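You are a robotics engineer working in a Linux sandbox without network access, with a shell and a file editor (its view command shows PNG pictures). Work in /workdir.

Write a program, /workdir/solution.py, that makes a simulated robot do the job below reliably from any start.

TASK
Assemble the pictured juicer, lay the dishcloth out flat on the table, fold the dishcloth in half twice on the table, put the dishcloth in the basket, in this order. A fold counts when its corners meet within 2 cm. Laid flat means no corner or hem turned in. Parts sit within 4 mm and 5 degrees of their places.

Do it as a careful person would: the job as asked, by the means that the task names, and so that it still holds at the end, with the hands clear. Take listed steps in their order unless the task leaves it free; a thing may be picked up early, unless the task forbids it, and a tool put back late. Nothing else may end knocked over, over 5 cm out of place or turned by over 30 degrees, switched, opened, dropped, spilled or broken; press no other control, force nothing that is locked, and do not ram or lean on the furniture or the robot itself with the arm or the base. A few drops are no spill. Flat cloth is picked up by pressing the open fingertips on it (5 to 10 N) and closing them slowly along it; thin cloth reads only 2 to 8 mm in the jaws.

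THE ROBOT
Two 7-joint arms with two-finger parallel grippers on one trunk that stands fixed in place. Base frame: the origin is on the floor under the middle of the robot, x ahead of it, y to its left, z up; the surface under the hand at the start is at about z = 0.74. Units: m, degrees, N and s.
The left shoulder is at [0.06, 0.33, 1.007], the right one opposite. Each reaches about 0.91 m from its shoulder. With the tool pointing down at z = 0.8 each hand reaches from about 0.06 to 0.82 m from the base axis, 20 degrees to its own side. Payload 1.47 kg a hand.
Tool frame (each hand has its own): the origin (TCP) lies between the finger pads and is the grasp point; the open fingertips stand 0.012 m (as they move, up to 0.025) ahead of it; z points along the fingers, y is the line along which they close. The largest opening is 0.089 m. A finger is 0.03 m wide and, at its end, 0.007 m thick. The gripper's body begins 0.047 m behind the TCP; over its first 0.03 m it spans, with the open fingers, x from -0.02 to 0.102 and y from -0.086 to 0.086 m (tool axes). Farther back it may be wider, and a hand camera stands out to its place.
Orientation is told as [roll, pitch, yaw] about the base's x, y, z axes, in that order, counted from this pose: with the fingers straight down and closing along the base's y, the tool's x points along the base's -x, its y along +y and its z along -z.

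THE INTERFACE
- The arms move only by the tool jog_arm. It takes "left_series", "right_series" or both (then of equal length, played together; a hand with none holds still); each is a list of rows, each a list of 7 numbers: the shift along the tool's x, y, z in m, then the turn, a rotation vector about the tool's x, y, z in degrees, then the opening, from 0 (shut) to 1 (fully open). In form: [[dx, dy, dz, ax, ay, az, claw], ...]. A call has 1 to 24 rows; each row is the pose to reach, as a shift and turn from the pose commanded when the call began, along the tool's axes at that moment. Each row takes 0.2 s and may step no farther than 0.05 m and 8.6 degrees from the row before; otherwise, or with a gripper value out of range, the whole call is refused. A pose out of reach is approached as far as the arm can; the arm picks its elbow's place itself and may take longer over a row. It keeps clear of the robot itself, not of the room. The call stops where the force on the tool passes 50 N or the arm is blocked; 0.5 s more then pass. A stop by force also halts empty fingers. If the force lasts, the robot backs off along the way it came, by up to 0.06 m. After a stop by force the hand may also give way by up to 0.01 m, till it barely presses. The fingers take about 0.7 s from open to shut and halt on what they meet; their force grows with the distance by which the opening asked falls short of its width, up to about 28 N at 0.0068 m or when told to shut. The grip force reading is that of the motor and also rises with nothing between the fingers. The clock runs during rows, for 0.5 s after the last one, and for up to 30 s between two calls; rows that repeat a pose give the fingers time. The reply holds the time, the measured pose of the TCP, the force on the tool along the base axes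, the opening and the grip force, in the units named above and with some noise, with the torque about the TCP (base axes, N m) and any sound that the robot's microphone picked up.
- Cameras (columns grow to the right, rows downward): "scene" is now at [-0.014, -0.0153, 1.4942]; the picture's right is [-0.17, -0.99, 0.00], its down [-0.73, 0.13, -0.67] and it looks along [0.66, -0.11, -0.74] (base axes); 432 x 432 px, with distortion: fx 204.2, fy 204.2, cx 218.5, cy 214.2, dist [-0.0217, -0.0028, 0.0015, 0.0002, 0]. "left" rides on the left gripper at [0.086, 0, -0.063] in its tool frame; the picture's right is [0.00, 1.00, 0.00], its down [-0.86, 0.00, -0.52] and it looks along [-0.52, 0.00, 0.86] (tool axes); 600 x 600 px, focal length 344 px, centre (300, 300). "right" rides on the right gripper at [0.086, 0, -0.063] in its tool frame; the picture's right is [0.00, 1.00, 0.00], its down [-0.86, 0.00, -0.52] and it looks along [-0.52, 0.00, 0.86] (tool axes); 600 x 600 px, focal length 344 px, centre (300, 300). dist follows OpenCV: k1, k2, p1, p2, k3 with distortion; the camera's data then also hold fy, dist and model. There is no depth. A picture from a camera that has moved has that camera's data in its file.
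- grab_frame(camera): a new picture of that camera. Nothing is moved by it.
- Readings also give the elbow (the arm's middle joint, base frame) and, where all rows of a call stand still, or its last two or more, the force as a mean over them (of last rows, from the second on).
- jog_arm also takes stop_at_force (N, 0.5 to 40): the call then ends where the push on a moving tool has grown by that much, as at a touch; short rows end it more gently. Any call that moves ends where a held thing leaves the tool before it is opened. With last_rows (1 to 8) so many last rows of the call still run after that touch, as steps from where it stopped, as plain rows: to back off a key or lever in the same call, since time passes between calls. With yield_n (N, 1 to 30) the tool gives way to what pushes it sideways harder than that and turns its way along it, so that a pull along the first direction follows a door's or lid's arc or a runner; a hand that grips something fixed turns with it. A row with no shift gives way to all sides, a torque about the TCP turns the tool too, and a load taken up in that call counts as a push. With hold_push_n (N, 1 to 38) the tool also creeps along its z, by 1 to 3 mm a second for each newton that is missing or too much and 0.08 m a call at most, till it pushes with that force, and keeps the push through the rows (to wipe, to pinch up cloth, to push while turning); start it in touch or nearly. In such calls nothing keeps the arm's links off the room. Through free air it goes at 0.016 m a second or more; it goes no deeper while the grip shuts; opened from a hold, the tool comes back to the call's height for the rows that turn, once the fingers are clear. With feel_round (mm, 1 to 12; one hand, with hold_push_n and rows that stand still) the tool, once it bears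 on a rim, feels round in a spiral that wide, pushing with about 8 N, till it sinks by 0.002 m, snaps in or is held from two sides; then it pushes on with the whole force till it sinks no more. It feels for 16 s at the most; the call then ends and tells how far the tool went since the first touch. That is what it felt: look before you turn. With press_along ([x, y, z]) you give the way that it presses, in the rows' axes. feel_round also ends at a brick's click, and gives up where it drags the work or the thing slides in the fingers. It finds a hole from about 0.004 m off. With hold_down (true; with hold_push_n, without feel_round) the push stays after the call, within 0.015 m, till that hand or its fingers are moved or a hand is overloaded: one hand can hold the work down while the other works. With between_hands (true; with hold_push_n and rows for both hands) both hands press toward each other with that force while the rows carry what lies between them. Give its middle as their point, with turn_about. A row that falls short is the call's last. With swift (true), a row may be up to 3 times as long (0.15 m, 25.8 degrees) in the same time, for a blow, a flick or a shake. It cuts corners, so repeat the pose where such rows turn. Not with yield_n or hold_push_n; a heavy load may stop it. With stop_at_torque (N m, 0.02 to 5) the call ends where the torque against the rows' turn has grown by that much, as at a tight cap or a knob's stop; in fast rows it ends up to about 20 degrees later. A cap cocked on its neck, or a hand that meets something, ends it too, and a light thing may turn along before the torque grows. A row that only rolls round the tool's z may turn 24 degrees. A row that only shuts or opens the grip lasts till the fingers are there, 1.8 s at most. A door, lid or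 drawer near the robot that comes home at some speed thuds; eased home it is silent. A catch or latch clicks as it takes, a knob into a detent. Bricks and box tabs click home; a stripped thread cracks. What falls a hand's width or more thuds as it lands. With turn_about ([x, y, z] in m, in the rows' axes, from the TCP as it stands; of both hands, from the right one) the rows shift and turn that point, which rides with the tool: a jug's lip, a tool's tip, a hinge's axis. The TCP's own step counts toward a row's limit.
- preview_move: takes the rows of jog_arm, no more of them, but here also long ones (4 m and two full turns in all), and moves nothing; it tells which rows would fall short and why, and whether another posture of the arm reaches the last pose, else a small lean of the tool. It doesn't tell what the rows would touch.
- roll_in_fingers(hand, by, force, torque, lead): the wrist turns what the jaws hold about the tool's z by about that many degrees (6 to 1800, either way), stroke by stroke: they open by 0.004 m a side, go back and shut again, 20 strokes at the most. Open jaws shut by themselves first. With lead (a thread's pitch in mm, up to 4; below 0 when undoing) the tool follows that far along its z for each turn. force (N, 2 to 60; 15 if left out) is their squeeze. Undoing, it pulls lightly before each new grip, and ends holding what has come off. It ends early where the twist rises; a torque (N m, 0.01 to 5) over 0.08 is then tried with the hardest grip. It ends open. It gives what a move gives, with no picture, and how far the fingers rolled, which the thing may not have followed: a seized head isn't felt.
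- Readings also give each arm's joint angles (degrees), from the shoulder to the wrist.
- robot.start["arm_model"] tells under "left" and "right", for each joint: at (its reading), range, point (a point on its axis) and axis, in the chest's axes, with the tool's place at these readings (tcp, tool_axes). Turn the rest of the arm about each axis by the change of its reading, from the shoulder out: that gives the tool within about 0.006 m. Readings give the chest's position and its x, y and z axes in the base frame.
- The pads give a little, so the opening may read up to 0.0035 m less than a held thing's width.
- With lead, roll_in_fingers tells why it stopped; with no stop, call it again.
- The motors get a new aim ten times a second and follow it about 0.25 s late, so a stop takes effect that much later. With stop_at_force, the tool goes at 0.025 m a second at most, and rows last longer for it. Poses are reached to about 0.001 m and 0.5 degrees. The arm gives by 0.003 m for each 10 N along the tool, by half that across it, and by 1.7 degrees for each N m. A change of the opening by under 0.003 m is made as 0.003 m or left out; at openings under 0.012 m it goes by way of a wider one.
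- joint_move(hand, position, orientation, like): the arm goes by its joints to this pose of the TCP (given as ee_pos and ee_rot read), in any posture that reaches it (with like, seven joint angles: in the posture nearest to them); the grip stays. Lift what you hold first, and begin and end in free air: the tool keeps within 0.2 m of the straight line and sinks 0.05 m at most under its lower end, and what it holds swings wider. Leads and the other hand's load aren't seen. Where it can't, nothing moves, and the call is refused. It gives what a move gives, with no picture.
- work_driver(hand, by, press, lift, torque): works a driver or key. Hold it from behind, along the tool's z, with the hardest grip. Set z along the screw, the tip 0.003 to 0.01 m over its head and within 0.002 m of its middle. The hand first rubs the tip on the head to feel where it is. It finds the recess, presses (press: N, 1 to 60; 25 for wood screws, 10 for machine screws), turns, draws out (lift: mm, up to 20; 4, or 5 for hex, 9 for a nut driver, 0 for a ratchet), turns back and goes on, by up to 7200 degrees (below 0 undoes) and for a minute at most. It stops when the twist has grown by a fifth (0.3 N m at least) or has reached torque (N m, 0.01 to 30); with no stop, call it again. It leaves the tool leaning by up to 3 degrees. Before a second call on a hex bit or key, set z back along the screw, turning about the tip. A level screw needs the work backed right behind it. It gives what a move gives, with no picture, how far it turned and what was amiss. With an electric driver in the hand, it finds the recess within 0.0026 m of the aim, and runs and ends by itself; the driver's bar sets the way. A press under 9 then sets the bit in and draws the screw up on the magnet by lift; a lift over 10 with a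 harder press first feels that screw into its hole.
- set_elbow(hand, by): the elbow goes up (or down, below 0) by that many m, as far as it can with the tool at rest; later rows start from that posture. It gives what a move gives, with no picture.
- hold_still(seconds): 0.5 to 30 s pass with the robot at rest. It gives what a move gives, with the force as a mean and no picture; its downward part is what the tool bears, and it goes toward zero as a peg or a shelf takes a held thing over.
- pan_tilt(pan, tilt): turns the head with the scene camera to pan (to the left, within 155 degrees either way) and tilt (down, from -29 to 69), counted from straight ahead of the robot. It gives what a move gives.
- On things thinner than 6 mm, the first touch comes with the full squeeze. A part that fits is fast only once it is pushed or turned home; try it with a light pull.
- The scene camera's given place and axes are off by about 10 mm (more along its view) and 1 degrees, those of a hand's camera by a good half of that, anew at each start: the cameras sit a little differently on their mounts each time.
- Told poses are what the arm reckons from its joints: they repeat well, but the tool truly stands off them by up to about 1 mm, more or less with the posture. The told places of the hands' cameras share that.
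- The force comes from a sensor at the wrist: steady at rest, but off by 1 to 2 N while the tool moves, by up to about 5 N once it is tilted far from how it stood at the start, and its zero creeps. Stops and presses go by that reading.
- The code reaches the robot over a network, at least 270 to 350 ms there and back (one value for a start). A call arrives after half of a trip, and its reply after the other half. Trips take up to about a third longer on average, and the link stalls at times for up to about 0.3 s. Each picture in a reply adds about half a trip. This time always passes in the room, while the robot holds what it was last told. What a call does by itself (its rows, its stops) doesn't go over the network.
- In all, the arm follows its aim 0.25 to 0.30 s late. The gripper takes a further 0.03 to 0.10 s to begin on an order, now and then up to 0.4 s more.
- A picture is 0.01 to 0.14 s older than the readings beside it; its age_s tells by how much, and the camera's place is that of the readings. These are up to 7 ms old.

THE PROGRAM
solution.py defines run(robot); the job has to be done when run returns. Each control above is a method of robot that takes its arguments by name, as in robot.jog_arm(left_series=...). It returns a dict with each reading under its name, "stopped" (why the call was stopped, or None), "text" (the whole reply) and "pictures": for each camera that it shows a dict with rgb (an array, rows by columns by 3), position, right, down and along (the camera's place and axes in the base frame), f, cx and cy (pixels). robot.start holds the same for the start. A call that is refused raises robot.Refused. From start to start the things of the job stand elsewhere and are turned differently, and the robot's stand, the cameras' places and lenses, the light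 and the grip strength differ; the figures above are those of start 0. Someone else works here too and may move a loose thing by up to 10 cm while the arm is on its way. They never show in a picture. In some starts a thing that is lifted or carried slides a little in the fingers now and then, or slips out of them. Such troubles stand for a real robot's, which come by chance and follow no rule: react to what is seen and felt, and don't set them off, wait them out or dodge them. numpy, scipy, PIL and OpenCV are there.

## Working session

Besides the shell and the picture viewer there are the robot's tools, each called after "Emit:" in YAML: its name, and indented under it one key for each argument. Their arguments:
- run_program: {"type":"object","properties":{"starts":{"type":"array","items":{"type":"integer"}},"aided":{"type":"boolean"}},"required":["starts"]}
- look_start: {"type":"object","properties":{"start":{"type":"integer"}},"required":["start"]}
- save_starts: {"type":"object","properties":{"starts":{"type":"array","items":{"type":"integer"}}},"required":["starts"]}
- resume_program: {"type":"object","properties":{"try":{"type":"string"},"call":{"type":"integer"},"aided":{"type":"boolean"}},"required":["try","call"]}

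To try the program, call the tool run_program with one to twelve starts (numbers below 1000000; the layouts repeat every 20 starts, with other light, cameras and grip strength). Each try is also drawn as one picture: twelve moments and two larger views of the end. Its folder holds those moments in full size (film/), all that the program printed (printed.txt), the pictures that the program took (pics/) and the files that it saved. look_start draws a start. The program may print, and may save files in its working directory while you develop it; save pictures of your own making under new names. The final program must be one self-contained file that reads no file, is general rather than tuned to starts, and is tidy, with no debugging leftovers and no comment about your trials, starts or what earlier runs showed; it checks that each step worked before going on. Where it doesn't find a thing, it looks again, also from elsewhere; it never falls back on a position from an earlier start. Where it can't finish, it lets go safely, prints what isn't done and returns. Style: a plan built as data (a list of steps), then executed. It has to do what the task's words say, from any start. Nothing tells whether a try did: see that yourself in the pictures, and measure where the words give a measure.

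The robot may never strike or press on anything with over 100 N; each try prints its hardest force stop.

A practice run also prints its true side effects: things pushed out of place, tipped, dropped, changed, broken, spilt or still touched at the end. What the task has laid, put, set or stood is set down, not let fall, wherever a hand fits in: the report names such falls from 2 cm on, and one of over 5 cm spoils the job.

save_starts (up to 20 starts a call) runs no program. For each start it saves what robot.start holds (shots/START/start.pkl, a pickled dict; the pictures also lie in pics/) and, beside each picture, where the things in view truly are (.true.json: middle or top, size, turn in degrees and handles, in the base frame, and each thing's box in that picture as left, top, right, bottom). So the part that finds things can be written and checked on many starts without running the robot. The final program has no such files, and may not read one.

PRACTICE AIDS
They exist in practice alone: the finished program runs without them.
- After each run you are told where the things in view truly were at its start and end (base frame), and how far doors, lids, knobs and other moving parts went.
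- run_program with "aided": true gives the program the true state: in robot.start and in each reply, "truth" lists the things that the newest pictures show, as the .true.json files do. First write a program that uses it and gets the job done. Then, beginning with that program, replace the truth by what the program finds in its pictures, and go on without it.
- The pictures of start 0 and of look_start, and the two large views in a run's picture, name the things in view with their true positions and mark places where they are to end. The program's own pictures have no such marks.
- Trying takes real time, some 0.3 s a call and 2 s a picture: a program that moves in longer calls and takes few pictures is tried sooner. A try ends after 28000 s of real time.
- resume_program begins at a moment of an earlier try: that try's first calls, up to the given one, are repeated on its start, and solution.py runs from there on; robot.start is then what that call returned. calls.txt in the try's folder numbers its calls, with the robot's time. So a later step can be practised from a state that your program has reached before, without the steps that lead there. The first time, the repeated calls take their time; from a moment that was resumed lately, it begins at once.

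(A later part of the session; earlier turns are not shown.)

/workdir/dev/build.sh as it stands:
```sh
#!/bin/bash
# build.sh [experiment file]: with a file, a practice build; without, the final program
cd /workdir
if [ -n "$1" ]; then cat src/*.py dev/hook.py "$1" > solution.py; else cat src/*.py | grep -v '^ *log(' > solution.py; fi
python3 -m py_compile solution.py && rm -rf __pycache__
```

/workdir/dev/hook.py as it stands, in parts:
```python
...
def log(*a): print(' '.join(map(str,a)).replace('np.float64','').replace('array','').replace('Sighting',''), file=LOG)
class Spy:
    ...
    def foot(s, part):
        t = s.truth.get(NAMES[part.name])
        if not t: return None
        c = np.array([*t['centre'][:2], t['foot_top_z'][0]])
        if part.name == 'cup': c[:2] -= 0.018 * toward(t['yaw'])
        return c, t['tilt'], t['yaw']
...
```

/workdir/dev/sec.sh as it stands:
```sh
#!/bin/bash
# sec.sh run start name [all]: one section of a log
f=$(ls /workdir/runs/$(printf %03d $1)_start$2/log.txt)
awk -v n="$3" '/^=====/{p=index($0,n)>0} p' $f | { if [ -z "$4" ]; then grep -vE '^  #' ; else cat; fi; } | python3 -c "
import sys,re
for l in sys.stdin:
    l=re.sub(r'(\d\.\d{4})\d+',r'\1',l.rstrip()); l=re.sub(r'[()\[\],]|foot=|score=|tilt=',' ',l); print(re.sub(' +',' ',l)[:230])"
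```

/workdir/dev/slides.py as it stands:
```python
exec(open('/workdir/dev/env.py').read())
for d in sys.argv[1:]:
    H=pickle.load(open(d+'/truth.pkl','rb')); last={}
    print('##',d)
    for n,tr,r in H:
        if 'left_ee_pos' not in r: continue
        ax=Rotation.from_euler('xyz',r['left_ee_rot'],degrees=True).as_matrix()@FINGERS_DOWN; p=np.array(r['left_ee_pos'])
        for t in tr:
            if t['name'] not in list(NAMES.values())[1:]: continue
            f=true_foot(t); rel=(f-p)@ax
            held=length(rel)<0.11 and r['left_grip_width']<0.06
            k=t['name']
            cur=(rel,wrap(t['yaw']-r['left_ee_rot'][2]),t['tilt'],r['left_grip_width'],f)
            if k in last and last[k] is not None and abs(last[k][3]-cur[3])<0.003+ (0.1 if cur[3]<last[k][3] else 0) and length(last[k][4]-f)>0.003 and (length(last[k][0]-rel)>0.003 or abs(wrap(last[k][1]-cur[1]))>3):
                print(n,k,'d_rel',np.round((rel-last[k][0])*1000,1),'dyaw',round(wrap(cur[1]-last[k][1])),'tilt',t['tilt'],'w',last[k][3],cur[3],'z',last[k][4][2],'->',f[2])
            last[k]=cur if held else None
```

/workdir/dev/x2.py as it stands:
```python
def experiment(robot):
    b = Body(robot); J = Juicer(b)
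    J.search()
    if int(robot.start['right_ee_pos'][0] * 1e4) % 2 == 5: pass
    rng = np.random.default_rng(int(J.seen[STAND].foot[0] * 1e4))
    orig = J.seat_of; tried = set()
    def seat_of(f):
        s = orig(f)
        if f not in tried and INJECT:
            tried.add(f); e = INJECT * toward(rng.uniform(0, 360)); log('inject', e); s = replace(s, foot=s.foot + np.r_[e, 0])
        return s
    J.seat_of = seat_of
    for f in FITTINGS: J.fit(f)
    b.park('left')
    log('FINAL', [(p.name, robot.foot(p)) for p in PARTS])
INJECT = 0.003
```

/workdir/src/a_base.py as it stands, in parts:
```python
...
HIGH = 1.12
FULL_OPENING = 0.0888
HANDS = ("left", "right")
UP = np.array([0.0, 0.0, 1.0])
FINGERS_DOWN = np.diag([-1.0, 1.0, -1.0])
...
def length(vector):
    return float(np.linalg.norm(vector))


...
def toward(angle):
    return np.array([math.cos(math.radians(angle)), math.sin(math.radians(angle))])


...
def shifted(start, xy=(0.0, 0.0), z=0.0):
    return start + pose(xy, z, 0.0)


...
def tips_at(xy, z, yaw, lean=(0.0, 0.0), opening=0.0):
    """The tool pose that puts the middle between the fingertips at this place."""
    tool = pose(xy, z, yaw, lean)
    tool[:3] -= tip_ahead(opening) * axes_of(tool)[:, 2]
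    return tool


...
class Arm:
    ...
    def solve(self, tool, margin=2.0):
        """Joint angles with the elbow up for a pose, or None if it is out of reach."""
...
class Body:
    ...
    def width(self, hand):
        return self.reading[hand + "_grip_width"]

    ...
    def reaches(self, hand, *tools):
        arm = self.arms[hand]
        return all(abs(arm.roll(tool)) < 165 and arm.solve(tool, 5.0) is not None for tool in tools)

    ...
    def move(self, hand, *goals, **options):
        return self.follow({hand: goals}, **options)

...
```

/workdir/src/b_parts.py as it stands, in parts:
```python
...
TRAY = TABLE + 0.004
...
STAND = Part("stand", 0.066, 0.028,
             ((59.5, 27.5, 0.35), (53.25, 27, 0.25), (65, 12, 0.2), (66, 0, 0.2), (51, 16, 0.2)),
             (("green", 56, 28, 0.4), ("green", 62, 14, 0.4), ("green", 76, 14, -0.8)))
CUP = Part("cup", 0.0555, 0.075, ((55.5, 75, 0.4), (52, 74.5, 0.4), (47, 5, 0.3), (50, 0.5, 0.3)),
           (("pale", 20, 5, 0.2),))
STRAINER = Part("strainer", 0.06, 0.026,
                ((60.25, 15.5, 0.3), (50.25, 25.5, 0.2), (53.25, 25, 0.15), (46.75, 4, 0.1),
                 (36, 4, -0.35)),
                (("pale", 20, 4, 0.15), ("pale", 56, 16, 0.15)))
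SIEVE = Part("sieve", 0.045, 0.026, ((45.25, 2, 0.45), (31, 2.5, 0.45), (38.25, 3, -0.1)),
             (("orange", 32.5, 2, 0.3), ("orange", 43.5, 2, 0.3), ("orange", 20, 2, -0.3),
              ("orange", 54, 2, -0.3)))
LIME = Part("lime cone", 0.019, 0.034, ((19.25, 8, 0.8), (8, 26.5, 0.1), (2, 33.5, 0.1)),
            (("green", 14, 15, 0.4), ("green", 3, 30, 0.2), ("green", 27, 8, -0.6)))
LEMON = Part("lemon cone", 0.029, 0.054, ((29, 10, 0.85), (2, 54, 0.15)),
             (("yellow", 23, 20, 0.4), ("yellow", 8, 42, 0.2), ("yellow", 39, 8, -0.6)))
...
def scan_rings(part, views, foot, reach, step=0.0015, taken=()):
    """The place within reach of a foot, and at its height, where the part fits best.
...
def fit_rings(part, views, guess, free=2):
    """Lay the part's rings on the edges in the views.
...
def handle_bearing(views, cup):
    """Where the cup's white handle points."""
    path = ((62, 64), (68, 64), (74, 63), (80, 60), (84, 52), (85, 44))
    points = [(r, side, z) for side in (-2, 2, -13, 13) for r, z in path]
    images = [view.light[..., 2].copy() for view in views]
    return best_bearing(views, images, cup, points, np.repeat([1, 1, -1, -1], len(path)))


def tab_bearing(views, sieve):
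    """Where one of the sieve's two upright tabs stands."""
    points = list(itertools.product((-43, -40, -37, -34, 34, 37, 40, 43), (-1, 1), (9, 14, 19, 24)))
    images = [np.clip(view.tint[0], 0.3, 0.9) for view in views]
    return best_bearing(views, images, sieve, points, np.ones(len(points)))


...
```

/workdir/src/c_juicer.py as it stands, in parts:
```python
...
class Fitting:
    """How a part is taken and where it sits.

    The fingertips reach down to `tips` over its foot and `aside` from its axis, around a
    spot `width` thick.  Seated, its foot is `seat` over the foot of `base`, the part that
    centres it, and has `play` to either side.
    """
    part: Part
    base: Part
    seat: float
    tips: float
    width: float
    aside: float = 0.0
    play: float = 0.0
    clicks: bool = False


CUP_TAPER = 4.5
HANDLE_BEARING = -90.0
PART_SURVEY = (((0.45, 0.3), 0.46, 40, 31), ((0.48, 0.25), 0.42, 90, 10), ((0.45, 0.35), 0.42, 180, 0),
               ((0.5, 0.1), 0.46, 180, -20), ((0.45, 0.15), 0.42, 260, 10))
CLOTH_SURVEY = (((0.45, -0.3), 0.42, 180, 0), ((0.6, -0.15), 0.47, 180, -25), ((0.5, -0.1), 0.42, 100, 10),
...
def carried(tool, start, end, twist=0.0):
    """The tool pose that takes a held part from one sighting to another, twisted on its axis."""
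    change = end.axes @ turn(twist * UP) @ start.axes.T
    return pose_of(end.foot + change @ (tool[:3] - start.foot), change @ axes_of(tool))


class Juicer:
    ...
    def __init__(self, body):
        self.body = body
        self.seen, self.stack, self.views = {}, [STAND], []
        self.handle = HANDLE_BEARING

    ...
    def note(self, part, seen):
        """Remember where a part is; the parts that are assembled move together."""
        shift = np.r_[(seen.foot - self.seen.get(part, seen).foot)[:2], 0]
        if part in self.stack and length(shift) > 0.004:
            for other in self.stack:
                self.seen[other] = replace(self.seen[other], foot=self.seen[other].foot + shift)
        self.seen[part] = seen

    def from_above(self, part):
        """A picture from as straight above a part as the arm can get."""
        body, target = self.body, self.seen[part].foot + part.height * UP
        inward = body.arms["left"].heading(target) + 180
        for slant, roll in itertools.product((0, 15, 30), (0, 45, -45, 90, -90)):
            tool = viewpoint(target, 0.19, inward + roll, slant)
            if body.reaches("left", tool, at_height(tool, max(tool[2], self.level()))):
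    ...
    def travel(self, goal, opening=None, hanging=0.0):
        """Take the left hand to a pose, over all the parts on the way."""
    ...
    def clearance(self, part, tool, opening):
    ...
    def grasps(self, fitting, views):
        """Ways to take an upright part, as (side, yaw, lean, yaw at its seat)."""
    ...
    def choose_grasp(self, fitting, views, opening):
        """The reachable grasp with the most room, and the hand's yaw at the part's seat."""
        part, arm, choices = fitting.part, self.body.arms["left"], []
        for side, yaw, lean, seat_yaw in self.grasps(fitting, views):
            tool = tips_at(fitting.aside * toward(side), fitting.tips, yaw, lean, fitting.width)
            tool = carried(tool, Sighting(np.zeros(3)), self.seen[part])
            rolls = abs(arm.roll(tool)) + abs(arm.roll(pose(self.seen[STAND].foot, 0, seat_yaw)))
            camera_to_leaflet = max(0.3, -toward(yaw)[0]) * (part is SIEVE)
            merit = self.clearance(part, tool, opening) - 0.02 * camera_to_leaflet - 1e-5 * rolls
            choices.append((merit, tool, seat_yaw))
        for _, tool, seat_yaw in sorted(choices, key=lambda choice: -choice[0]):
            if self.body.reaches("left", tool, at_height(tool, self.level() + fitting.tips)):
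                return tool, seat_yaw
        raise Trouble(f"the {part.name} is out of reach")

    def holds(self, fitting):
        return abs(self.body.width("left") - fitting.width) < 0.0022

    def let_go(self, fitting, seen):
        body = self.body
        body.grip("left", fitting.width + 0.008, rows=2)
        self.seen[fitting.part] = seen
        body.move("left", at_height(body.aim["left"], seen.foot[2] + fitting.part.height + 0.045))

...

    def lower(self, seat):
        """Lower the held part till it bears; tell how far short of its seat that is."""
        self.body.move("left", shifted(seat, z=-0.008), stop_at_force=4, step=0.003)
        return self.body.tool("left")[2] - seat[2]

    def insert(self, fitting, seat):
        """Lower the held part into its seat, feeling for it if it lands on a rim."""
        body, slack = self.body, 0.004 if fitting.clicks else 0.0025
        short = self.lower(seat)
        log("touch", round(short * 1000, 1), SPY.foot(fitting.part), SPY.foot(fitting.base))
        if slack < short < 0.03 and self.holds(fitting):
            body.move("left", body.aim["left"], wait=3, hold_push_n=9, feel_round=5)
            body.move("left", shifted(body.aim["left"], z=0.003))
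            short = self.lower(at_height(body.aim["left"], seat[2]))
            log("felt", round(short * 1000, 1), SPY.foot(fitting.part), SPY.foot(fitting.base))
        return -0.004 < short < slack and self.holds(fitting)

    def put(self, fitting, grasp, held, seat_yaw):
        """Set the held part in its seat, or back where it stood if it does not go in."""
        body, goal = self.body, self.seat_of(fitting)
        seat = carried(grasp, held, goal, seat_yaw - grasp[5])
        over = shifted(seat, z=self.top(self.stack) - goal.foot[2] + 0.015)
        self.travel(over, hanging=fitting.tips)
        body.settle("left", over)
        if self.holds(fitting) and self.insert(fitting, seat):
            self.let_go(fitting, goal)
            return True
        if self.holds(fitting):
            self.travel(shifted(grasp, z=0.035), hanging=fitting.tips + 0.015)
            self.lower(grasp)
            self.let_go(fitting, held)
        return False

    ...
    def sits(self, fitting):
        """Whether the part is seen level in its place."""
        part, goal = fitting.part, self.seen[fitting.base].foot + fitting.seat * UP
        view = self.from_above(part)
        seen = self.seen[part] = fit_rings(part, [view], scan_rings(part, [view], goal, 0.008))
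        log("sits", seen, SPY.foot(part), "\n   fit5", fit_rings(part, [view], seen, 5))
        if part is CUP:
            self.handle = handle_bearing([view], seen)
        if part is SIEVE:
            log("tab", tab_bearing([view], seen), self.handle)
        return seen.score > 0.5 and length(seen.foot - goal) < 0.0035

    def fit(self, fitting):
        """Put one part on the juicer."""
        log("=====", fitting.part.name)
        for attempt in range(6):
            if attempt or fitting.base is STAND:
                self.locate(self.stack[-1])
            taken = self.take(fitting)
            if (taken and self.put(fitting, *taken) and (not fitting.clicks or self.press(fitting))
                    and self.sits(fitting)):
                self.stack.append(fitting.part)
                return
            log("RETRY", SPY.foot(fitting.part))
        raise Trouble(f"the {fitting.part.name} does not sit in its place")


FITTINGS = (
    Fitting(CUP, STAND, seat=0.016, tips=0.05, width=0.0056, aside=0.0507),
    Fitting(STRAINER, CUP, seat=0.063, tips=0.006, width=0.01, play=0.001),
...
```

```bash
cd /workdir && python3 - <<'E'
s=open('src/c_juicer.py').read()
def rep(a,b):
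    global s
    assert s.count(a)==1,a
    s=s.replace(a,b)
rep('''        self.seen, self.stack, self.views = {}, [STAND], []
''','''        self.seen, self.homes, self.stack, self.views = {}, {}, [STAND], []
''')
rep('''        self.seen[part] = seen

    def from_above''','''        self.seen[part] = seen
        if self.is_loose(part):
            self.homes[part] = seen

    def is_loose(self, part):
        return self.seen[part].foot[2] < TRAY + 0.002

    def from_above''')
rep('''        for side, yaw, lean, seat_yaw in self.grasps(fitting, views):
            tool = tips_at(fitting.aside * toward(side), fitting.tips, yaw, lean, fitting.width)
''','''        for (side, yaw, lean, seat_yaw), pitch in itertools.product(self.grasps(fitting, views), PITCHES):
            tips = fitting.tips + FINGER_WIDTH / 2 * abs(toward(pitch)[1])
            tool = tips_at(fitting.aside * toward(side), tips, yaw, lean + pitch * toward(yaw), fitting.width)
''')
rep('''            merit = self.clearance(part, tool, opening) - 0.02 * camera_to_leaflet - 1e-5 * rolls
''','''            merit = (self.clearance(part, tool, opening) - 0.02 * camera_to_leaflet - 1e-5 * rolls
                     - 0.001 * abs(pitch))
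''')
rep('''HANDLE_BEARING = -90.0
''','''HANDLE_BEARING = -90.0
PITCHES = (0, 7, -7, 14, -14)
''')
rep('''        return abs(self.body.width("left") - fitting.width) < 0.0022
''','''        return -0.0033 < self.body.width("left") - fitting.width < 0.0022
''')
rep('''    def lower(self, seat):
        """Lower the held part till it bears; tell how far short of its seat that is."""
        self.body.move("left", shifted(seat, z=-0.008), stop_at_force=4, step=0.003)
''','''    def lower(self, seat, force=4):
        """Lower the held part till it bears; tell how far short of its seat that is."""
        self.body.move("left", shifted(seat, z=-0.008), stop_at_force=force, step=0.003)
''')
rep('''        if slack < short < 0.03 and self.holds(fitting):
''','''        if slack < short < fitting.taper and self.holds(fitting):
            short = self.lower(seat, force=9)
            log("pushed", round(short * 1000, 1), SPY.foot(fitting.part), SPY.foot(fitting.base))
        if slack < short < 0.03 and self.holds(fitting):
''')
rep('''    play: float = 0.0
''','''    play: float = 0.0
    taper: float = 0.0
''')
rep('''centres it, and has `play` to either side.''','''centres it, and has `play` to either side.  It wedges in over the last `taper` of the way.''')
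rep('''- goal.foot[2] + 0.015)''','''- goal.foot[2] + 0.022)''')
rep('''            self.travel(shifted(grasp, z=0.035), hanging=fitting.tips + 0.015)
            self.lower(grasp)
            self.let_go(fitting, held)
''','''            home = self.homes[fitting.part]
            back = carried(grasp, held, home)
            self.travel(shifted(back, z=0.035), hanging=fitting.tips + 0.015)
            self.lower(back)
            self.let_go(fitting, home)
''')
rep('''        seen = self.seen[part] = fit_rings(part, [view], scan_rings(part, [view], goal, 0.008))
        log("sits", seen, SPY.foot(part), "\\n   fit5", fit_rings(part, [view], seen, 5))
        if part is CUP:
            self.handle = handle_bearing([view], seen)
        if part is SIEVE:
            log("tab", tab_bearing([view], seen), self.handle)
        return seen.score > 0.5 and length(seen.foot - goal) < 0.0035
''','''        seen = self.seen[part] = fit_rings(part, [view], scan_rings(part, [view], goal, 0.012))
        log("sits", seen, SPY.foot(part), "\\n   fit5", fit_rings(part, [view], seen, 5))
        if part is CUP:
            self.handle = handle_bearing([view], seen)
        if part in (SIEVE, LIME, LEMON):
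            strainer = fit_rings(STRAINER, [view], self.seen[STRAINER])
            log("   strainer", strainer, SPY.foot(STRAINER))
            self.note(STRAINER, strainer)
            goal[:2] = strainer.foot[:2]
        return seen.score > 0.5 and length(seen.foot - goal) < 0.004
''')
rep('''            if attempt or fitting.base is STAND:
''','''            if (attempt or fitting.base is STAND) and self.is_loose(fitting.part):
''')
rep('''width=0.0056, aside=0.0507)''','''width=0.0056, aside=0.0507, taper=0.009)''')
open('src/c_juicer.py','w').write(s)
s=open('src/a_base.py').read()
rep('''FULL_OPENING = 0.0888
''','''FULL_OPENING = 0.0888
FINGER_WIDTH = 0.03
''')
rep('arm.solve(tool, 5.0)','arm.solve(tool, 4.0)')
open('src/a_base.py','w').write(s)
E
sed -i 's/^INJECT = .*/INJECT = 0/' dev/x2.py; dev/build.sh dev/x2.py
```

```text
(no output)
```

Emit:
run_program:
  starts: [28,29,30,27,25,38,21,24,26,34]
  aided: true

```text
start 28: the program ran to its end; ended at 373 s after 161 calls; force stops 0; side effects: none; picture: runs/014_start28/film.png
truly, at the start (base frame, m): juicer stand middle [0.386, 0.048, 0.754], turned -89.0 degrees; juice cup middle [0.47, 0.43, 0.781], turned 10.0 degrees; pip strainer middle [0.295, 0.425, 0.757], turned -90.0 degrees; pulp sieve middle [0.53, 0.093, 0.753], turned 83.0 degrees; lemon cone middle [0.357, 0.305, 0.771], turned -90.0 degrees; dust dome middle [0.474, 0.285, 0.778], turned -90.0 degrees; lime cone middle [0.297, 0.257, 0.761], turned -90.0 degrees; dome grip middle [0.262, 0.322, 0.755], turned -90.0 degrees; dishcloth middle [0.362, -0.258, 0.752], its own corners [[0.523, -0.241, 0.741], [0.454, -0.385, 0.741], [0.238, -0.25, 0.741], [0.302, -0.087, 0.741]], 47% lying open; table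 top [0.585, 0.265, 0.74], turned 90.0 degrees; linen tray top [0.657, -0.336, 0.745], turned -109.0 degrees; draining tray middle [0.382, 0.357, 0.746], turned -90.0 degrees; basket middle [0.657, -0.336, 0.76], turned -109.0 degrees; leaflet middle [0.718, 0.111, 0.873], turned -96.0 degrees
truly, at the end (base frame, m): juicer stand middle [0.386, 0.048, 0.754], turned -89.0 degrees; juice cup middle [0.388, 0.03, 0.793], turned -88.0 degrees; pip strainer middle [0.388, 0.048, 0.832], turned 170.0 degrees; pulp sieve middle [0.388, 0.048, 0.836], turned 95.0 degrees; lemon cone middle [0.389, 0.048, 0.85], turned 50.0 degrees; dust dome middle [0.389, 0.048, 0.869], turned -179.0 degrees; dome grip middle [0.389, 0.048, 0.902], turned -179.0 degrees; dishcloth middle [0.362, -0.258, 0.752], its own corners [[0.523, -0.241, 0.741], [0.454, -0.385, 0.741], [0.238, -0.25, 0.741], [0.302, -0.087, 0.741]], 47% lying open; table top [0.585, 0.265, 0.74], turned 90.0 degrees; linen tray top [0.657, -0.336, 0.745], turned -109.0 degrees; draining tray middle [0.382, 0.357, 0.746], turned -90.0 degrees

start 29: the program ran to its end; ended at 450 s after 181 calls; force stops 0; side effects: none; picture: runs/014_start29/film.png
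truly, at the start (base frame, m): juicer stand middle [0.294, 0.15, 0.754], turned 10.0 degrees; juice cup middle [0.473, 0.539, 0.781], turned 5.0 degrees; pip strainer middle [0.297, 0.548, 0.757], turned -95.0 degrees; pulp sieve middle [0.498, 0.203, 0.753], turned -2.0 degrees; lemon cone middle [0.35, 0.424, 0.771], turned -95.0 degrees; dust dome middle [0.465, 0.394, 0.778], turned -95.0 degrees; lime cone middle [0.286, 0.381, 0.761], turned -95.0 degrees; dome grip middle [0.257, 0.448, 0.755], turned -95.0 degrees; dishcloth middle [0.376, -0.181, 0.755], its own corners [[0.505, -0.172, 0.741], [0.451, -0.308, 0.741], [0.265, -0.155, 0.741], [0.333, -0.008, 0.741]], 42% lying open; table top [0.585, 0.365, 0.74], turned 90.0 degrees; linen tray top [0.695, -0.234, 0.745], turned -62.0 degrees; draining tray middle [0.379, 0.473, 0.746], turned -95.0 degrees; leaflet middle [0.713, 0.235, 0.873], turned -91.0 degrees
truly, at the end (base frame, m): juicer stand middle [0.297, 0.149, 0.754], turned 8.0 degrees; juice cup middle [0.3, 0.131, 0.793], turned -83.0 degrees; pip strainer middle [0.298, 0.148, 0.832], turned 155.0 degrees; pulp sieve middle [0.3, 0.148, 0.836], turned -71.0 degrees; lemon cone middle [0.299, 0.148, 0.85], turned 55.0 degrees; dust dome middle [0.298, 0.147, 0.869], turned 171.0 degrees; dome grip middle [0.298, 0.147, 0.902], turned 137.0 degrees; dishcloth middle [0.376, -0.181, 0.755], its own corners [[0.505, -0.172, 0.741], [0.451, -0.308, 0.741], [0.265, -0.155, 0.741], [0.333, -0.008, 0.741]], 42% lying open; table top [0.585, 0.365, 0.74], turned 90.0 degrees; linen tray top [0.695, -0.234, 0.745], turned -62.0 degrees; draining tray middle [0.379, 0.473, 0.746], turned -95.0 degrees

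start 30: the program ran to its end; ended at 324 s after 146 calls; force stops 0; side effects: none; picture: runs/014_start30/film.png
truly, at the start (base frame, m): juicer stand middle [0.317, 0.143, 0.754], turned -122.0 degrees; juice cup middle [0.472, 0.489, 0.781], turned 10.0 degrees; pip strainer middle [0.296, 0.484, 0.757], turned -90.0 degrees; pulp sieve middle [0.497, 0.158, 0.753], turned -147.0 degrees; lemon cone middle [0.359, 0.364, 0.771], turned -90.0 degrees; dust dome middle [0.476, 0.343, 0.778], turned -90.0 degrees; lime cone middle [0.298, 0.316, 0.761], turned -90.0 degrees; dome grip middle [0.264, 0.381, 0.755], turned -90.0 degrees; dishcloth middle [0.398, -0.238, 0.756], its own corners [[0.558, -0.217, 0.741], [0.507, -0.345, 0.741], [0.287, -0.23, 0.741], [0.334, -0.073, 0.741]], 43% lying open; table top [0.585, 0.315, 0.74], turned 90.0 degrees; linen tray top [0.768, -0.276, 0.745], turned -101.0 degrees; draining tray middle [0.384, 0.416, 0.746], turned -90.0 degrees; leaflet middle [0.718, 0.115, 0.873], turned -88.0 degrees
truly, at the end (base frame, m): juicer stand middle [0.318, 0.143, 0.754], turned -122.0 degrees; juice cup middle [0.319, 0.124, 0.793], turned -88.0 degrees; pip strainer middle [0.319, 0.142, 0.832], turned 152.0 degrees; pulp sieve middle [0.32, 0.141, 0.836], turned 93.0 degrees; lemon cone middle [0.319, 0.142, 0.85], turned 48.0 degrees; dust dome middle [0.319, 0.141, 0.869], turned -177.0 degrees; dome grip middle [0.319, 0.141, 0.902], turned 168.0 degrees; dishcloth middle [0.398, -0.238, 0.756], its own corners [[0.558, -0.217, 0.741], [0.507, -0.345, 0.741], [0.287, -0.23, 0.741], [0.334, -0.073, 0.741]], 43% lying open; table top [0.585, 0.315, 0.74], turned 90.0 degrees; linen tray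 top [0.768, -0.276, 0.745], turned -101.0 degrees; draining tray middle [0.384, 0.416, 0.746], turned -90.0 degrees

start 27: the program ran to its end; ended at 344 s after 157 calls; force stops 0; side effects: none; picture: runs/014_start27/film.png
truly, at the start (base frame, m): juicer stand middle [0.309, -0.029, 0.754], turned -41.0 degrees; juice cup middle [0.483, 0.335, 0.781], turned 10.0 degrees; pip strainer middle [0.285, 0.326, 0.757], turned -76.0 degrees; pulp sieve middle [0.484, 0.0, 0.753], turned 141.0 degrees; lemon cone middle [0.37, 0.21, 0.771], turned -90.0 degrees; dust dome middle [0.487, 0.19, 0.778], turned -90.0 degrees; lime cone middle [0.31, 0.162, 0.761], turned -90.0 degrees; dome grip middle [0.275, 0.226, 0.755], turned -90.0 degrees; dishcloth middle [0.393, -0.446, 0.753], its own corners [[0.54, -0.395, 0.741], [0.481, -0.569, 0.741], [0.271, -0.444, 0.741], [0.318, -0.287, 0.741]], 44% lying open; table top [0.585, 0.165, 0.74], turned 90.0 degrees; linen tray top [0.698, -0.414, 0.745], turned -78.0 degrees; draining tray middle [0.395, 0.262, 0.746], turned -90.0 degrees; leaflet middle [0.705, 0.111, 0.873], turned -94.0 degrees
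truly, at the end (base frame, m): juicer stand middle [0.309, -0.029, 0.754], turned -41.0 degrees; juice cup middle [0.309, -0.047, 0.793], turned -89.0 degrees; pip strainer middle [0.309, -0.03, 0.832], turned -165.0 degrees; pulp sieve middle [0.309, -0.031, 0.836], turned 91.0 degrees; lemon cone middle [0.308, -0.032, 0.85], turned -28.0 degrees; dust dome middle [0.309, -0.032, 0.869], turned -163.0 degrees; dome grip middle [0.309, -0.032, 0.902], turned -149.0 degrees; dishcloth middle [0.393, -0.446, 0.753], its own corners [[0.54, -0.395, 0.741], [0.481, -0.569, 0.741], [0.271, -0.444, 0.741], [0.318, -0.287, 0.741]], 44% lying open; table top [0.585, 0.165, 0.74], turned 90.0 degrees; linen tray top [0.698, -0.414, 0.745], turned -78.0 degrees

start 25: the program ran to its end; ended at 325 s after 150 calls; force stops 0; side effects: none; picture: runs/014_start25/film.png
truly, at the start (base frame, m): juicer stand middle [0.329, 0.007, 0.754], turned 159.0 degrees; juice cup middle [0.483, 0.385, 0.781], turned 10.0 degrees; pip strainer middle [0.296, 0.394, 0.757], turned -15.0 degrees; pulp sieve middle [0.526, 0.059, 0.753], turned 56.0 degrees; lemon cone middle [0.37, 0.26, 0.771], turned -90.0 degrees; dust dome middle [0.487, 0.24, 0.778], turned -90.0 degrees; lime cone middle [0.31, 0.212, 0.761], turned -90.0 degrees; dome grip middle [0.275, 0.276, 0.755], turned -90.0 degrees; dishcloth middle [0.371, -0.365, 0.751], its own corners [[0.5, -0.371, 0.741], [0.404, -0.5, 0.741], [0.272, -0.328, 0.747], [0.355, -0.192, 0.741]], 45% lying open; table top [0.585, 0.215, 0.74], turned 90.0 degrees; draining tray middle [0.395, 0.312, 0.746], turned -90.0 degrees; leaflet middle [0.714, 0.083, 0.873], turned -91.0 degrees
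truly, at the end (base frame, m): juicer stand middle [0.329, 0.007, 0.754], turned 159.0 degrees; juice cup middle [0.331, -0.012, 0.793], turned -88.0 degrees; pip strainer middle [0.332, 0.006, 0.832], turned -119.0 degrees; pulp sieve middle [0.333, 0.007, 0.836], turned 91.0 degrees; lemon cone middle [0.332, 0.007, 0.85], turned -28.0 degrees; dust dome middle [0.333, 0.006, 0.869], turned -163.0 degrees; dome grip middle [0.333, 0.006, 0.902], turned -163.0 degrees; dishcloth middle [0.371, -0.365, 0.751], its own corners [[0.5, -0.371, 0.741], [0.404, -0.5, 0.741], [0.272, -0.328, 0.747], [0.355, -0.192, 0.741]], 45% lying open; table top [0.585, 0.215, 0.74], turned 90.0 degrees; linen tray top [0.793, -0.354, 0.745], turned -73.0 degrees

start 38: the program ran to its end; ended at 398 s after 168 calls; force stops 0; side effects: none; picture: runs/014_start38/film.png
truly, at the start (base frame, m): juicer stand middle [0.344, 0.033, 0.754], turned 21.0 degrees; juice cup middle [0.468, 0.388, 0.781], turned 16.0 degrees; pip strainer middle [0.294, 0.366, 0.757], turned -84.0 degrees; pulp sieve middle [0.536, 0.076, 0.753], turned -172.0 degrees; lemon cone middle [0.368, 0.253, 0.771], turned -84.0 degrees; dust dome middle [0.487, 0.244, 0.778], turned -84.0 degrees; lime cone middle [0.313, 0.199, 0.761], turned -84.0 degrees; dome grip middle [0.272, 0.259, 0.755], turned -84.0 degrees; dishcloth middle [0.384, -0.302, 0.754], its own corners [[0.512, -0.281, 0.741], [0.455, -0.418, 0.741], [0.273, -0.28, 0.741], [0.315, -0.13, 0.741]], 46% lying open; table top [0.585, 0.215, 0.74], turned 90.0 degrees; linen tray top [0.789, -0.352, 0.745], turned -82.0 degrees; draining tray middle [0.388, 0.307, 0.746], turned -84.0 degrees; leaflet middle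 [0.715, 0.07, 0.873], turned -90.0 degrees; basket middle [0.789, -0.352, 0.76], turned -82.0 degrees
truly, at the end (base frame, m): juicer stand middle [0.344, 0.033, 0.754], turned 21.0 degrees; juice cup middle [0.346, 0.015, 0.793], turned -88.0 degrees; pip strainer middle [0.346, 0.033, 0.832], turned 170.0 degrees; pulp sieve middle [0.347, 0.034, 0.836], turned -90.0 degrees; lemon cone middle [0.347, 0.034, 0.85], turned -22.0 degrees; dust dome middle [0.347, 0.034, 0.869], turned -157.0 degrees; dome grip middle [0.347, 0.034, 0.902], turned -160.0 degrees; dishcloth middle [0.384, -0.302, 0.754], its own corners [[0.512, -0.281, 0.741], [0.455, -0.418, 0.741], [0.273, -0.28, 0.741], [0.315, -0.13, 0.741]], 46% lying open; table top [0.585, 0.215, 0.74], turned 90.0 degrees; linen tray top [0.789, -0.352, 0.745], turned -82.0 degrees

start 21: the program ran to its end; ended at 319 s after 140 calls; force stops 0; side effects: none; picture: runs/014_start21/film.png
truly, at the start (base frame, m): juicer stand middle [0.459, 0.149, 0.754], turned 21.0 degrees; juice cup middle [0.63, 0.479, 0.781], turned 11.0 degrees; pip strainer middle [0.454, 0.47, 0.757], turned -89.0 degrees; pulp sieve middle [0.651, 0.135, 0.753], turned 15.0 degrees; lemon cone middle [0.52, 0.352, 0.771], turned -89.0 degrees; dust dome middle [0.638, 0.334, 0.778], turned -89.0 degrees; lime cone middle [0.461, 0.302, 0.761], turned -89.0 degrees; dome grip middle [0.425, 0.365, 0.755], turned -89.0 degrees; dishcloth middle [0.515, -0.263, 0.755], its own corners [[0.676, -0.249, 0.741], [0.618, -0.372, 0.741], [0.367, -0.291, 0.741], [0.464, -0.093, 0.741]], 44% lying open; table top [0.735, 0.315, 0.74], turned 90.0 degrees; linen tray top [0.839, -0.284, 0.745],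 turned -103.0 degrees; draining tray middle [0.544, 0.404, 0.746], turned -89.0 degrees
truly, at the end (base frame, m): juicer stand middle [0.46, 0.15, 0.754], turned 22.0 degrees; juice cup middle [0.462, 0.132, 0.793], turned -86.0 degrees; pip strainer middle [0.461, 0.15, 0.832], turned 177.0 degrees; pulp sieve middle [0.462, 0.151, 0.836], turned 100.0 degrees; lemon cone middle [0.462, 0.15, 0.85], turned 47.0 degrees; dust dome middle [0.462, 0.151, 0.869], turned -179.0 degrees; dome grip middle [0.462, 0.151, 0.902], turned -178.0 degrees; dishcloth middle [0.515, -0.263, 0.755], its own corners [[0.676, -0.249, 0.741], [0.618, -0.372, 0.741], [0.367, -0.291, 0.741], [0.464, -0.093, 0.741]], 44% lying open; table top [0.735, 0.315, 0.74], turned 90.0 degrees; linen tray top [0.839, -0.284, 0.745], turned -103.0 degrees

start 24: the program ran to its end; ended at 350 s after 158 calls; force stops 0; side effects: none; picture: runs/014_start24/film.png
truly, at the start (base frame, m): juicer stand middle [0.409, 0.132, 0.754], turned -135.0 degrees; juice cup middle [0.533, 0.485, 0.781], turned 10.0 degrees; pip strainer middle [0.357, 0.48, 0.757], turned -90.0 degrees; pulp sieve middle [0.585, 0.166, 0.753], turned 167.0 degrees; lemon cone middle [0.42, 0.36, 0.771], turned -90.0 degrees; dust dome middle [0.537, 0.34, 0.778], turned -90.0 degrees; lime cone middle [0.36, 0.312, 0.761], turned -90.0 degrees; dome grip middle [0.325, 0.376, 0.755], turned -90.0 degrees; dishcloth middle [0.435, -0.23, 0.756], its own corners [[0.542, -0.156, 0.741], [0.561, -0.325, 0.741], [0.343, -0.262, 0.741], [0.327, -0.099, 0.741]], 42% lying open; table top [0.635, 0.315, 0.74], turned 90.0 degrees; linen tray top [0.765, -0.295, 0.745], turned -77.0 degrees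; draining tray middle [0.445, 0.412, 0.746], turned -90.0 degrees; leaflet middle [0.767, 0.165, 0.873], turned -88.0 degrees; basket middle [0.765, -0.295, 0.76], turned -77.0 degrees
truly, at the end (base frame, m): juicer stand middle [0.409, 0.132, 0.754], turned -135.0 degrees; juice cup middle [0.411, 0.113, 0.793], turned -88.0 degrees; pip strainer middle [0.411, 0.13, 0.832], turned 153.0 degrees; pulp sieve middle [0.412, 0.129, 0.836], turned 91.0 degrees; lemon cone middle [0.412, 0.129, 0.85], turned 46.0 degrees; dust dome middle [0.412, 0.13, 0.869], turned -179.0 degrees; dome grip middle [0.412, 0.13, 0.902], turned 167.0 degrees; dishcloth middle [0.435, -0.23, 0.756], its own corners [[0.542, -0.156, 0.741], [0.561, -0.325, 0.741], [0.343, -0.262, 0.741], [0.327, -0.099, 0.741]], 42% lying open; table top [0.635, 0.315, 0.74], turned 90.0 degrees; linen tray top [0.765, -0.295, 0.745], turned -77.0 degrees; draining tray middle [0.445, 0.412, 0.746], turned -90.0 degrees

start 26: the program ran to its end; ended at 330 s after 147 calls; force stops 0; side effects: none; picture: runs/014_start26/film.png
truly, at the start (base frame, m): juicer stand middle [0.442, -0.045, 0.754], turned -112.0 degrees; juice cup middle [0.583, 0.335, 0.781], turned 10.0 degrees; pip strainer middle [0.407, 0.33, 0.757], turned -90.0 degrees; pulp sieve middle [0.615, -0.029, 0.753], turned -109.0 degrees; lemon cone middle [0.47, 0.21, 0.771], turned -90.0 degrees; dust dome middle [0.587, 0.19, 0.778], turned -90.0 degrees; lime cone middle [0.41, 0.162, 0.761], turned -90.0 degrees; dome grip middle [0.375, 0.226, 0.755], turned -90.0 degrees; dishcloth middle [0.471, -0.455, 0.75], its own corners [[0.592, -0.414, 0.741], [0.554, -0.567, 0.741], [0.348,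 -0.469, 0.741], [0.396, -0.295, 0.741]], 45% lying open; table top [0.685, 0.165, 0.74], turned 90.0 degrees; linen tray top [0.85, -0.393, 0.745], turned -72.0 degrees; draining tray middle [0.495, 0.262, 0.746], turned -90.0 degrees; leaflet middle [0.809, 0.028, 0.873], turned -86.0 degrees
truly, at the end (base frame, m): juicer stand middle [0.442, -0.045, 0.754], turned -112.0 degrees; juice cup middle [0.444, -0.063, 0.793], turned -88.0 degrees; pip strainer middle [0.443, -0.046, 0.832], turned -178.0 degrees; pulp sieve middle [0.444, -0.047, 0.836], turned -88.0 degrees; lemon cone middle [0.444, -0.046, 0.85], turned -29.0 degrees; dust dome middle [0.443, -0.046, 0.869], turned -164.0 degrees; dome grip middle [0.443, -0.046, 0.902], turned -177.0 degrees; dishcloth middle [0.471, -0.455, 0.75], its own corners [[0.592, -0.414, 0.741], [0.554, -0.567, 0.741], [0.348, -0.469, 0.741], [0.396, -0.295, 0.741]], 45% lying open; table top [0.685, 0.165, 0.74], turned 90.0 degrees; linen tray top [0.85, -0.393, 0.745], turned -72.0 degrees

start 34: the program ran to its end; ended at 329 s after 143 calls; force stops 0; side effects: none; picture: runs/014_start34/film.png
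truly, at the start (base frame, m): juicer stand middle [0.407, -0.016, 0.754], turned 102.0 degrees; juice cup middle [0.572, 0.338, 0.781], turned 15.0 degrees; pip strainer middle [0.397, 0.317, 0.757], turned -85.0 degrees; pulp sieve middle [0.581, 0.02, 0.753], turned 16.0 degrees; lemon cone middle [0.47, 0.203, 0.771], turned -85.0 degrees; dust dome middle [0.588, 0.193, 0.778], turned -85.0 degrees; lime cone middle [0.415, 0.15, 0.761], turned -85.0 degrees; dome grip middle [0.374, 0.211, 0.755], turned -85.0 degrees; dishcloth middle [0.469, -0.451, 0.752], its own corners [[0.62, -0.45, 0.741], [0.521, -0.569, 0.742], [0.386, -0.416, 0.741], [0.437, -0.276, 0.741]], 43% lying open; table top [0.685, 0.165, 0.74], turned 90.0 degrees; linen tray top [0.869, -0.412, 0.745], turned -61.0 degrees; draining tray middle [0.491, 0.257, 0.746], turned -85.0 degrees; leaflet middle [0.818, 0.065, 0.873], turned -91.0 degrees
truly, at the end (base frame, m): juicer stand middle [0.407, -0.017, 0.754], turned 102.0 degrees; juice cup middle [0.409, -0.035, 0.793], turned -87.0 degrees; pip strainer middle [0.407, -0.017, 0.832], turned -165.0 degrees; pulp sieve middle [0.408, -0.017, 0.836], turned 100.0 degrees; lemon cone middle [0.407, -0.017, 0.85], turned -16.0 degrees; dust dome middle [0.407, -0.017, 0.869], turned -155.0 degrees; dome grip middle [0.407, -0.017, 0.902], turned -161.0 degrees; dishcloth middle [0.469, -0.451, 0.752], its own corners [[0.62, -0.45, 0.741], [0.521, -0.569, 0.742], [0.386, -0.416, 0.741], [0.437, -0.276, 0.741]], 43% lying open; table top [0.685, 0.165, 0.74], turned 90.0 degrees; linen tray top [0.869, -0.412, 0.745], turned -61.0 degrees
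```

```bash
cd /workdir; cat > dev/jsum.py <<'E'
import sys,re,glob
for d in sys.argv[1:]:
    out=[]
    for l in open(d+'/log.txt'):
        w=l.split()
        if not w: continue
        if w[0]=='=====': out.append('| '+w[1][:4])
        elif w[0] in('touch','pushed','felt'): out.append(w[0][0]+w[1])
        elif w[0]=='press': out.append('P'+w[1]+w[2][0])
        elif w[0]=='RETRY': out.append('RETRY')
        elif w[0]=='far': out.append('far')
        elif 'left the tool' in l: out.append('SLIP')
        elif 'REFUSED' in l: out.append('REF')
        elif 'out of reach' in l: out.append('OOR')
        elif w[0]=='search' and w[1]=='stand': out.append('S')
    print(d[-11:],' '.join(out))
E
python3 dev/jsum.py runs/014*; python3 dev/slides.py runs/014* | grep -v 'w 0.0 0.0'
```

```text
014_start21 S | cup t-0.5 | stra t0.1 | siev t-0.2 | lime t14.3 f1.2 P-1.2T | lemo t-0.1 | dome t-0.1 | grip t12.1 f2.0 P-0.5T
014_start24 S | cup t7.5 p-0.5 | stra RETRY far t0.0 | siev t0.1 | lime t13.5 f1.5 P-1.5T | lemo t-0.0 | dome t-0.3 | grip t12.3 f1.8 P-0.5T
014_start25 S | cup t0.0 | stra t0.0 | siev t0.1 | lime t14.3 f1.6 P-0.5T | lemo t0.2 | dome t0.2 | grip t12.7 f2.3 P0.3T
014_start26 S | cup t0.3 | stra t0.0 | siev t-0.7 | lime t14.0 f1.2 P-1.4T | lemo t0.3 | dome t0.2 | grip RETRY far t1.8 P-0.3T
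014_start27 S | cup RETRY far t0.2 | stra t0.1 | siev t-0.3 | lime t1.5 P-1.2T | lemo t0.0 | dome t0.1 | grip t2.1 P-0.5T
014_start28 S | cup RETRY far t0.4 | stra t0.1 | siev t-0.9 | lime t14.3 f1.7 P-0.8T | lemo t0.1 | dome t0.1 | grip t12.6 f2.6 P0.0T
014_start29 S | cup RETRY far t0.3 | stra t-0.4 | siev t0.3 | lime t13.9 f1.2 P-1.6T | lemo t8.8 f9.5 RETRY t-0.2 | dome t-0.0 | grip t11.7 f1.7 P-1.2T
014_start30 S | cup t0.6 | stra t0.0 | siev t0.3 | lime t14.0 f1.6 P0.1F P-1.7T | lemo t0.0 | dome t-0.2 | grip t1.7 P-0.4T
014_start34 S | cup t0.2 | stra t-0.2 | siev t-0.1 | lime t1.6 P-1.2T | lemo t0.3 | dome t-0.3 | grip t12.4 f2.0 P-0.7T
014_start38 S | cup t8.3 p-0.4 | stra t-0.1 | siev t0.0 | lime t15.8 f10.2 RETRY t15.1 f1.6 P-1.7T | lemo t0.1 | dome t0.0 | grip t12.7 f1.6 P-0.9T
## runs/014_start21
## runs/014_start24
## runs/014_start25
## runs/014_start26
120 dome grip d_rel [ -4.8 -34.2 -25.9] dyaw 3 tilt 0 w 0.0428 0.0424 z 0.744 -> 0.744
## runs/014_start27
## runs/014_start28
147 dust dome d_rel [-1.1  1.2 -9. ] dyaw 3 tilt 2 w 0.0289 0.0289 z 0.835 -> 0.834
## runs/014_start29
105 lemon cone d_rel [0.1 0.4 3.8] dyaw 1 tilt 1 w 0.0573 0.057 z 0.744 -> 0.76
107 lemon cone d_rel [1.9 1.6 5.4] dyaw 3 tilt 6 w 0.057 0.0548 z 0.893 -> 0.871
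111 pip strainer d_rel [ 1.8 -0.7  2.1] dyaw 15 tilt 2 w 0.0548 0.0548 z 0.819 -> 0.817
111 pulp sieve d_rel [ 0.9 -0.7  1.1] dyaw 15 tilt 2 w 0.0548 0.0548 z 0.823 -> 0.822
111 lime cone d_rel [ 1.8  0.3 -0.9] dyaw 16 tilt 2 w 0.0548 0.0548 z 0.823 -> 0.824
114 pip strainer d_rel [-217.9  -38.8   77.3] dyaw -174 tilt 0 w 0.0548 0.0548 z 0.818 -> 0.819
114 pulp sieve d_rel [-217.9  -36.8   77.3] dyaw -180 tilt 0 w 0.0548 0.0548 z 0.822 -> 0.823
114 lime cone d_rel [-218.   -39.8   79.3] dyaw -175 tilt 0 w 0.0548 0.0548 z 0.824 -> 0.823
168 dust dome d_rel [-2.  -0.1 -9.1] dyaw 8 tilt 1 w 0.0289 0.0289 z 0.835 -> 0.834
## runs/014_start30
## runs/014_start34
131 lemon cone d_rel [ -3.7  -0.5 -10.6] dyaw 7 tilt 0 w 0.0283 0.0283 z 0.823 -> 0.823
131 dust dome d_rel [ -0.5  -0.4 -10.6] dyaw 3 tilt 0 w 0.0283 0.0283 z 0.835 -> 0.835
## runs/014_start38
75 lime cone d_rel [-4.5  0.2 13.4] dyaw 10 tilt 38 w 0.0375 0.0375 z 0.839 -> 0.82
```

```bash
cd /workdir && for n in lime grip; do for s in 21 24 25 26 27 28 29 30 34 38; do dev/sec.sh 14 $s $n | grep -E '^(touch|felt)' | head -2| awk -v s=$s '{printf "%s %s %s d=(%.0f %.0f) z %s tilt %s   ", s,$1,$2,($3-$8)*1000,($4-$9)*1000,$5,$6} END {print ""}'; done; done; dev/sec.sh 14 38 lime all | cut -c1-220 | sed -n 1,30p
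```

```text
21 touch 14.3 d=(1 -1) z 0.837 tilt 0   21 felt 1.2 d=(1 1) z 0.824 tilt 0   
24 touch 13.5 d=(0 0) z 0.836 tilt 0   24 felt 1.5 d=(1 0) z 0.824 tilt 0   
25 touch 14.3 d=(1 -2) z 0.837 tilt 0   25 felt 1.6 d=(0 0) z 0.824 tilt 2   
26 touch 14.0 d=(0 -1) z 0.837 tilt 1   26 felt 1.2 d=(0 0) z 0.824 tilt 0   
27 touch 1.5 d=(0 0) z 0.824 tilt 0   
28 touch 14.3 d=(0 -2) z 0.837 tilt 2   28 felt 1.7 d=(0 -1) z 0.824 tilt 1   
29 touch 13.9 d=(1 -2) z 0.834 tilt 7   29 felt 1.2 d=(0 0) z 0.824 tilt 0   
30 touch 14.0 d=(0 0) z 0.837 tilt 0   30 felt 1.6 d=(1 0) z 0.824 tilt 1   
34 touch 1.6 d=(0 0) z 0.824 tilt 0   
38 touch 15.8 d=(-1 4) z 0.839 tilt 0   38 felt 10.2 d=(-2 12) z 0.82 tilt 38   
21 touch 12.1 d=(0 0) z 0.902 tilt 0   21 felt 2.0 d=(0 0) z 0.891 tilt 0   
24 touch 12.3 d=(1 0) z 0.902 tilt 1   24 felt 1.8 d=(0 0) z 0.891 tilt 0   
25 touch 12.7 d=(1 -1) z 0.902 tilt 0   25 felt 2.3 d=(0 0) z 0.891 tilt 0   
26 touch 1.8 d=(0 0) z 0.891 tilt 1   
27 touch 2.1 d=(0 0) z 0.891 tilt 1   
28 touch 12.6 d=(0 0) z 0.902 tilt 2   28 felt 2.6 d=(1 0) z 0.892 tilt 1   
29 touch 11.7 d=(1 0) z 0.902 tilt 0   29 felt 1.7 d=(-1 -1) z 0.892 tilt 1   
30 touch 1.7 d=(0 -1) z 0.891 tilt 0   
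34 touch 12.4 d=(1 0) z 0.902 tilt 0   34 felt 2.0 d=(-1 0) z 0.892 tilt 0   
38 touch 12.7 d=(0 1) z 0.902 tilt 0   38 felt 1.6 d=(1 0) z 0.891 tilt 0   
===== lime cone
 #64 153.4 jog_a 21 l 0.2937 0.1643 0.8695 -0.1 31.1 -117.1 F -0.3 -0.3 0.7 w0.0887
 #65 pic left
locate lime cone 0.3125 0.2005 0.744 1.1777 0.0 0.0 0.313 0.199 0.744 0 -84.0 
 #66 157.0 jog_a 9 l 0.3119 0.2005 0.863 -0.1 -0.1 -119.9 F 0.3 0.0 0.8 w0.0887
 #67 pic left
take 0.3124 0.2005 0.744 0.8125 0.0 0.0 0.3116 0.1996 0.744 0.6627 0.0 0.0 0.313 0.199 0.744 0 -84.0 
 #68 159.3 jog_a 3 l 0.3122 0.2006 0.812 0.1 0.0 -119.9 F -0.1 -0.5 0.4 w0.0515
 #69 161.8 jog_a 1 {'stop_at_force': 6} l 0.3122 0.2002 0.7737 0.1 0.0 -120.0 F -0.2 -0.3 0.2 w0.0515
 #70 164.4 jog_a 6 l 0.3122 0.2002 0.7739 0.1 0.0 -120.0 F -0.01 -0.24 0.47 w0.0375
held 0.3124 0.2005 0.744 0.8125 0.0 0.0 0.312 0.199 0.744 0 -84.0 
 #71 166.0 jog_a 3 l 0.3127 0.2 0.7939 0.1 0.0 -120.0 F 0.4 -0.6 -0.3 w0.0375
 #72 171.8 jog_a 24 l 0.3427 0.0375 0.9008 0.2 0.0 92.4 F -0.7 -0.2 0.2 w0.0375
 #73 173.1 jog_a 2 l 0.343 0.0378 0.9009 0.1 0.0 92.5 F -0.29 -0.17 0.43 w0.0375
 #74 176.7 jog_a 19 {'stop_at_force': 4} l 0.3429 0.0374 0.8687 0.1 0.0 92.5 F -0.3 -0.2 1.2 w0.0375 STOP stopped in row 13 left hand : force
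touch 15.8 0.343 0.039 0.839 0 129.0 0.344 0.035 0.819 0 170.0 
 #75 183.1 jog_a 4 {'hold_push_n': 9 'feel_round': 5} l 0.3414 0.0401 0.8631 0.2 0.3 92.5 F -1.01 0.61 7.9 w0.0375 STOP stopped in row 4 left hand : it sank and bears again or is held from two sides the left tool went si
 #76 184.4 jog_a 1 l 0.3417 0.0395 0.8664 0.1 0.4 92.4 F -0.2 -0.1 0.4 w0.0375
 #77 186.0 jog_a 7 {'stop_at_force': 4} l 0.3415 0.0397 0.8631 0.1 0.3 92.4 F 0.0 0.0 0.9 w0.0375 STOP stopped in row 3 left hand : force
felt 10.2 0.341 0.046 0.82 38 139.0 0.343 0.034 0.819 0 170.0 
 #78 191.7 jog_a 24 l 0.3123 0.1996 0.8384 0.4 -0.1 -120.2 F -0.6 -0.2 0.2 w0.0375
 #79 192.9 jog_a 1 l 0.3124 0.1992 0.8083 0.4 -0.2 -120.3 F -0.3 -0.2 -0.3 w0.0375
 #80 195.9 jog_a 15 {'stop_at_force': 4} l 0.3121 0.2 0.7827 0.4 -0.2 -120.3 F -0.1 -0.4 0.4 w0.0375 STOP stopped in row 11 left hand : force
 #81 197.9 jog_a 4 l 0.3121 0.1999 0.7827 0.4 -0.2 -119.8 F 0.07 -0.09 0.37 w0.0465
 #82 199.3 jog_a 2 l 0.3119 0.1993 0.8235 0.5 -0.1 -119.8 F -0.4 -0.8 0.5 w0.0465
RETRY 0.318 0.208 0.744 0 -83.0 
 #83 204.7 jog_a 22 l 0.3154 0.0677 0.9412 0.2 31.4 134.1 F 0.2 -0.5 0.4 w0.0887
 #84 pic left
locate sieve 0.3426 0.0354 0.823 0.7653 0.0 0.0 0.344 0.035 0.823 0 -90.0 
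 #85 210.4 jog_a 20 l 0.2938 0.1634 0.8699 0.2 31.0 -117.1 F -0.5 -0.5 0.8 w0.0887
```

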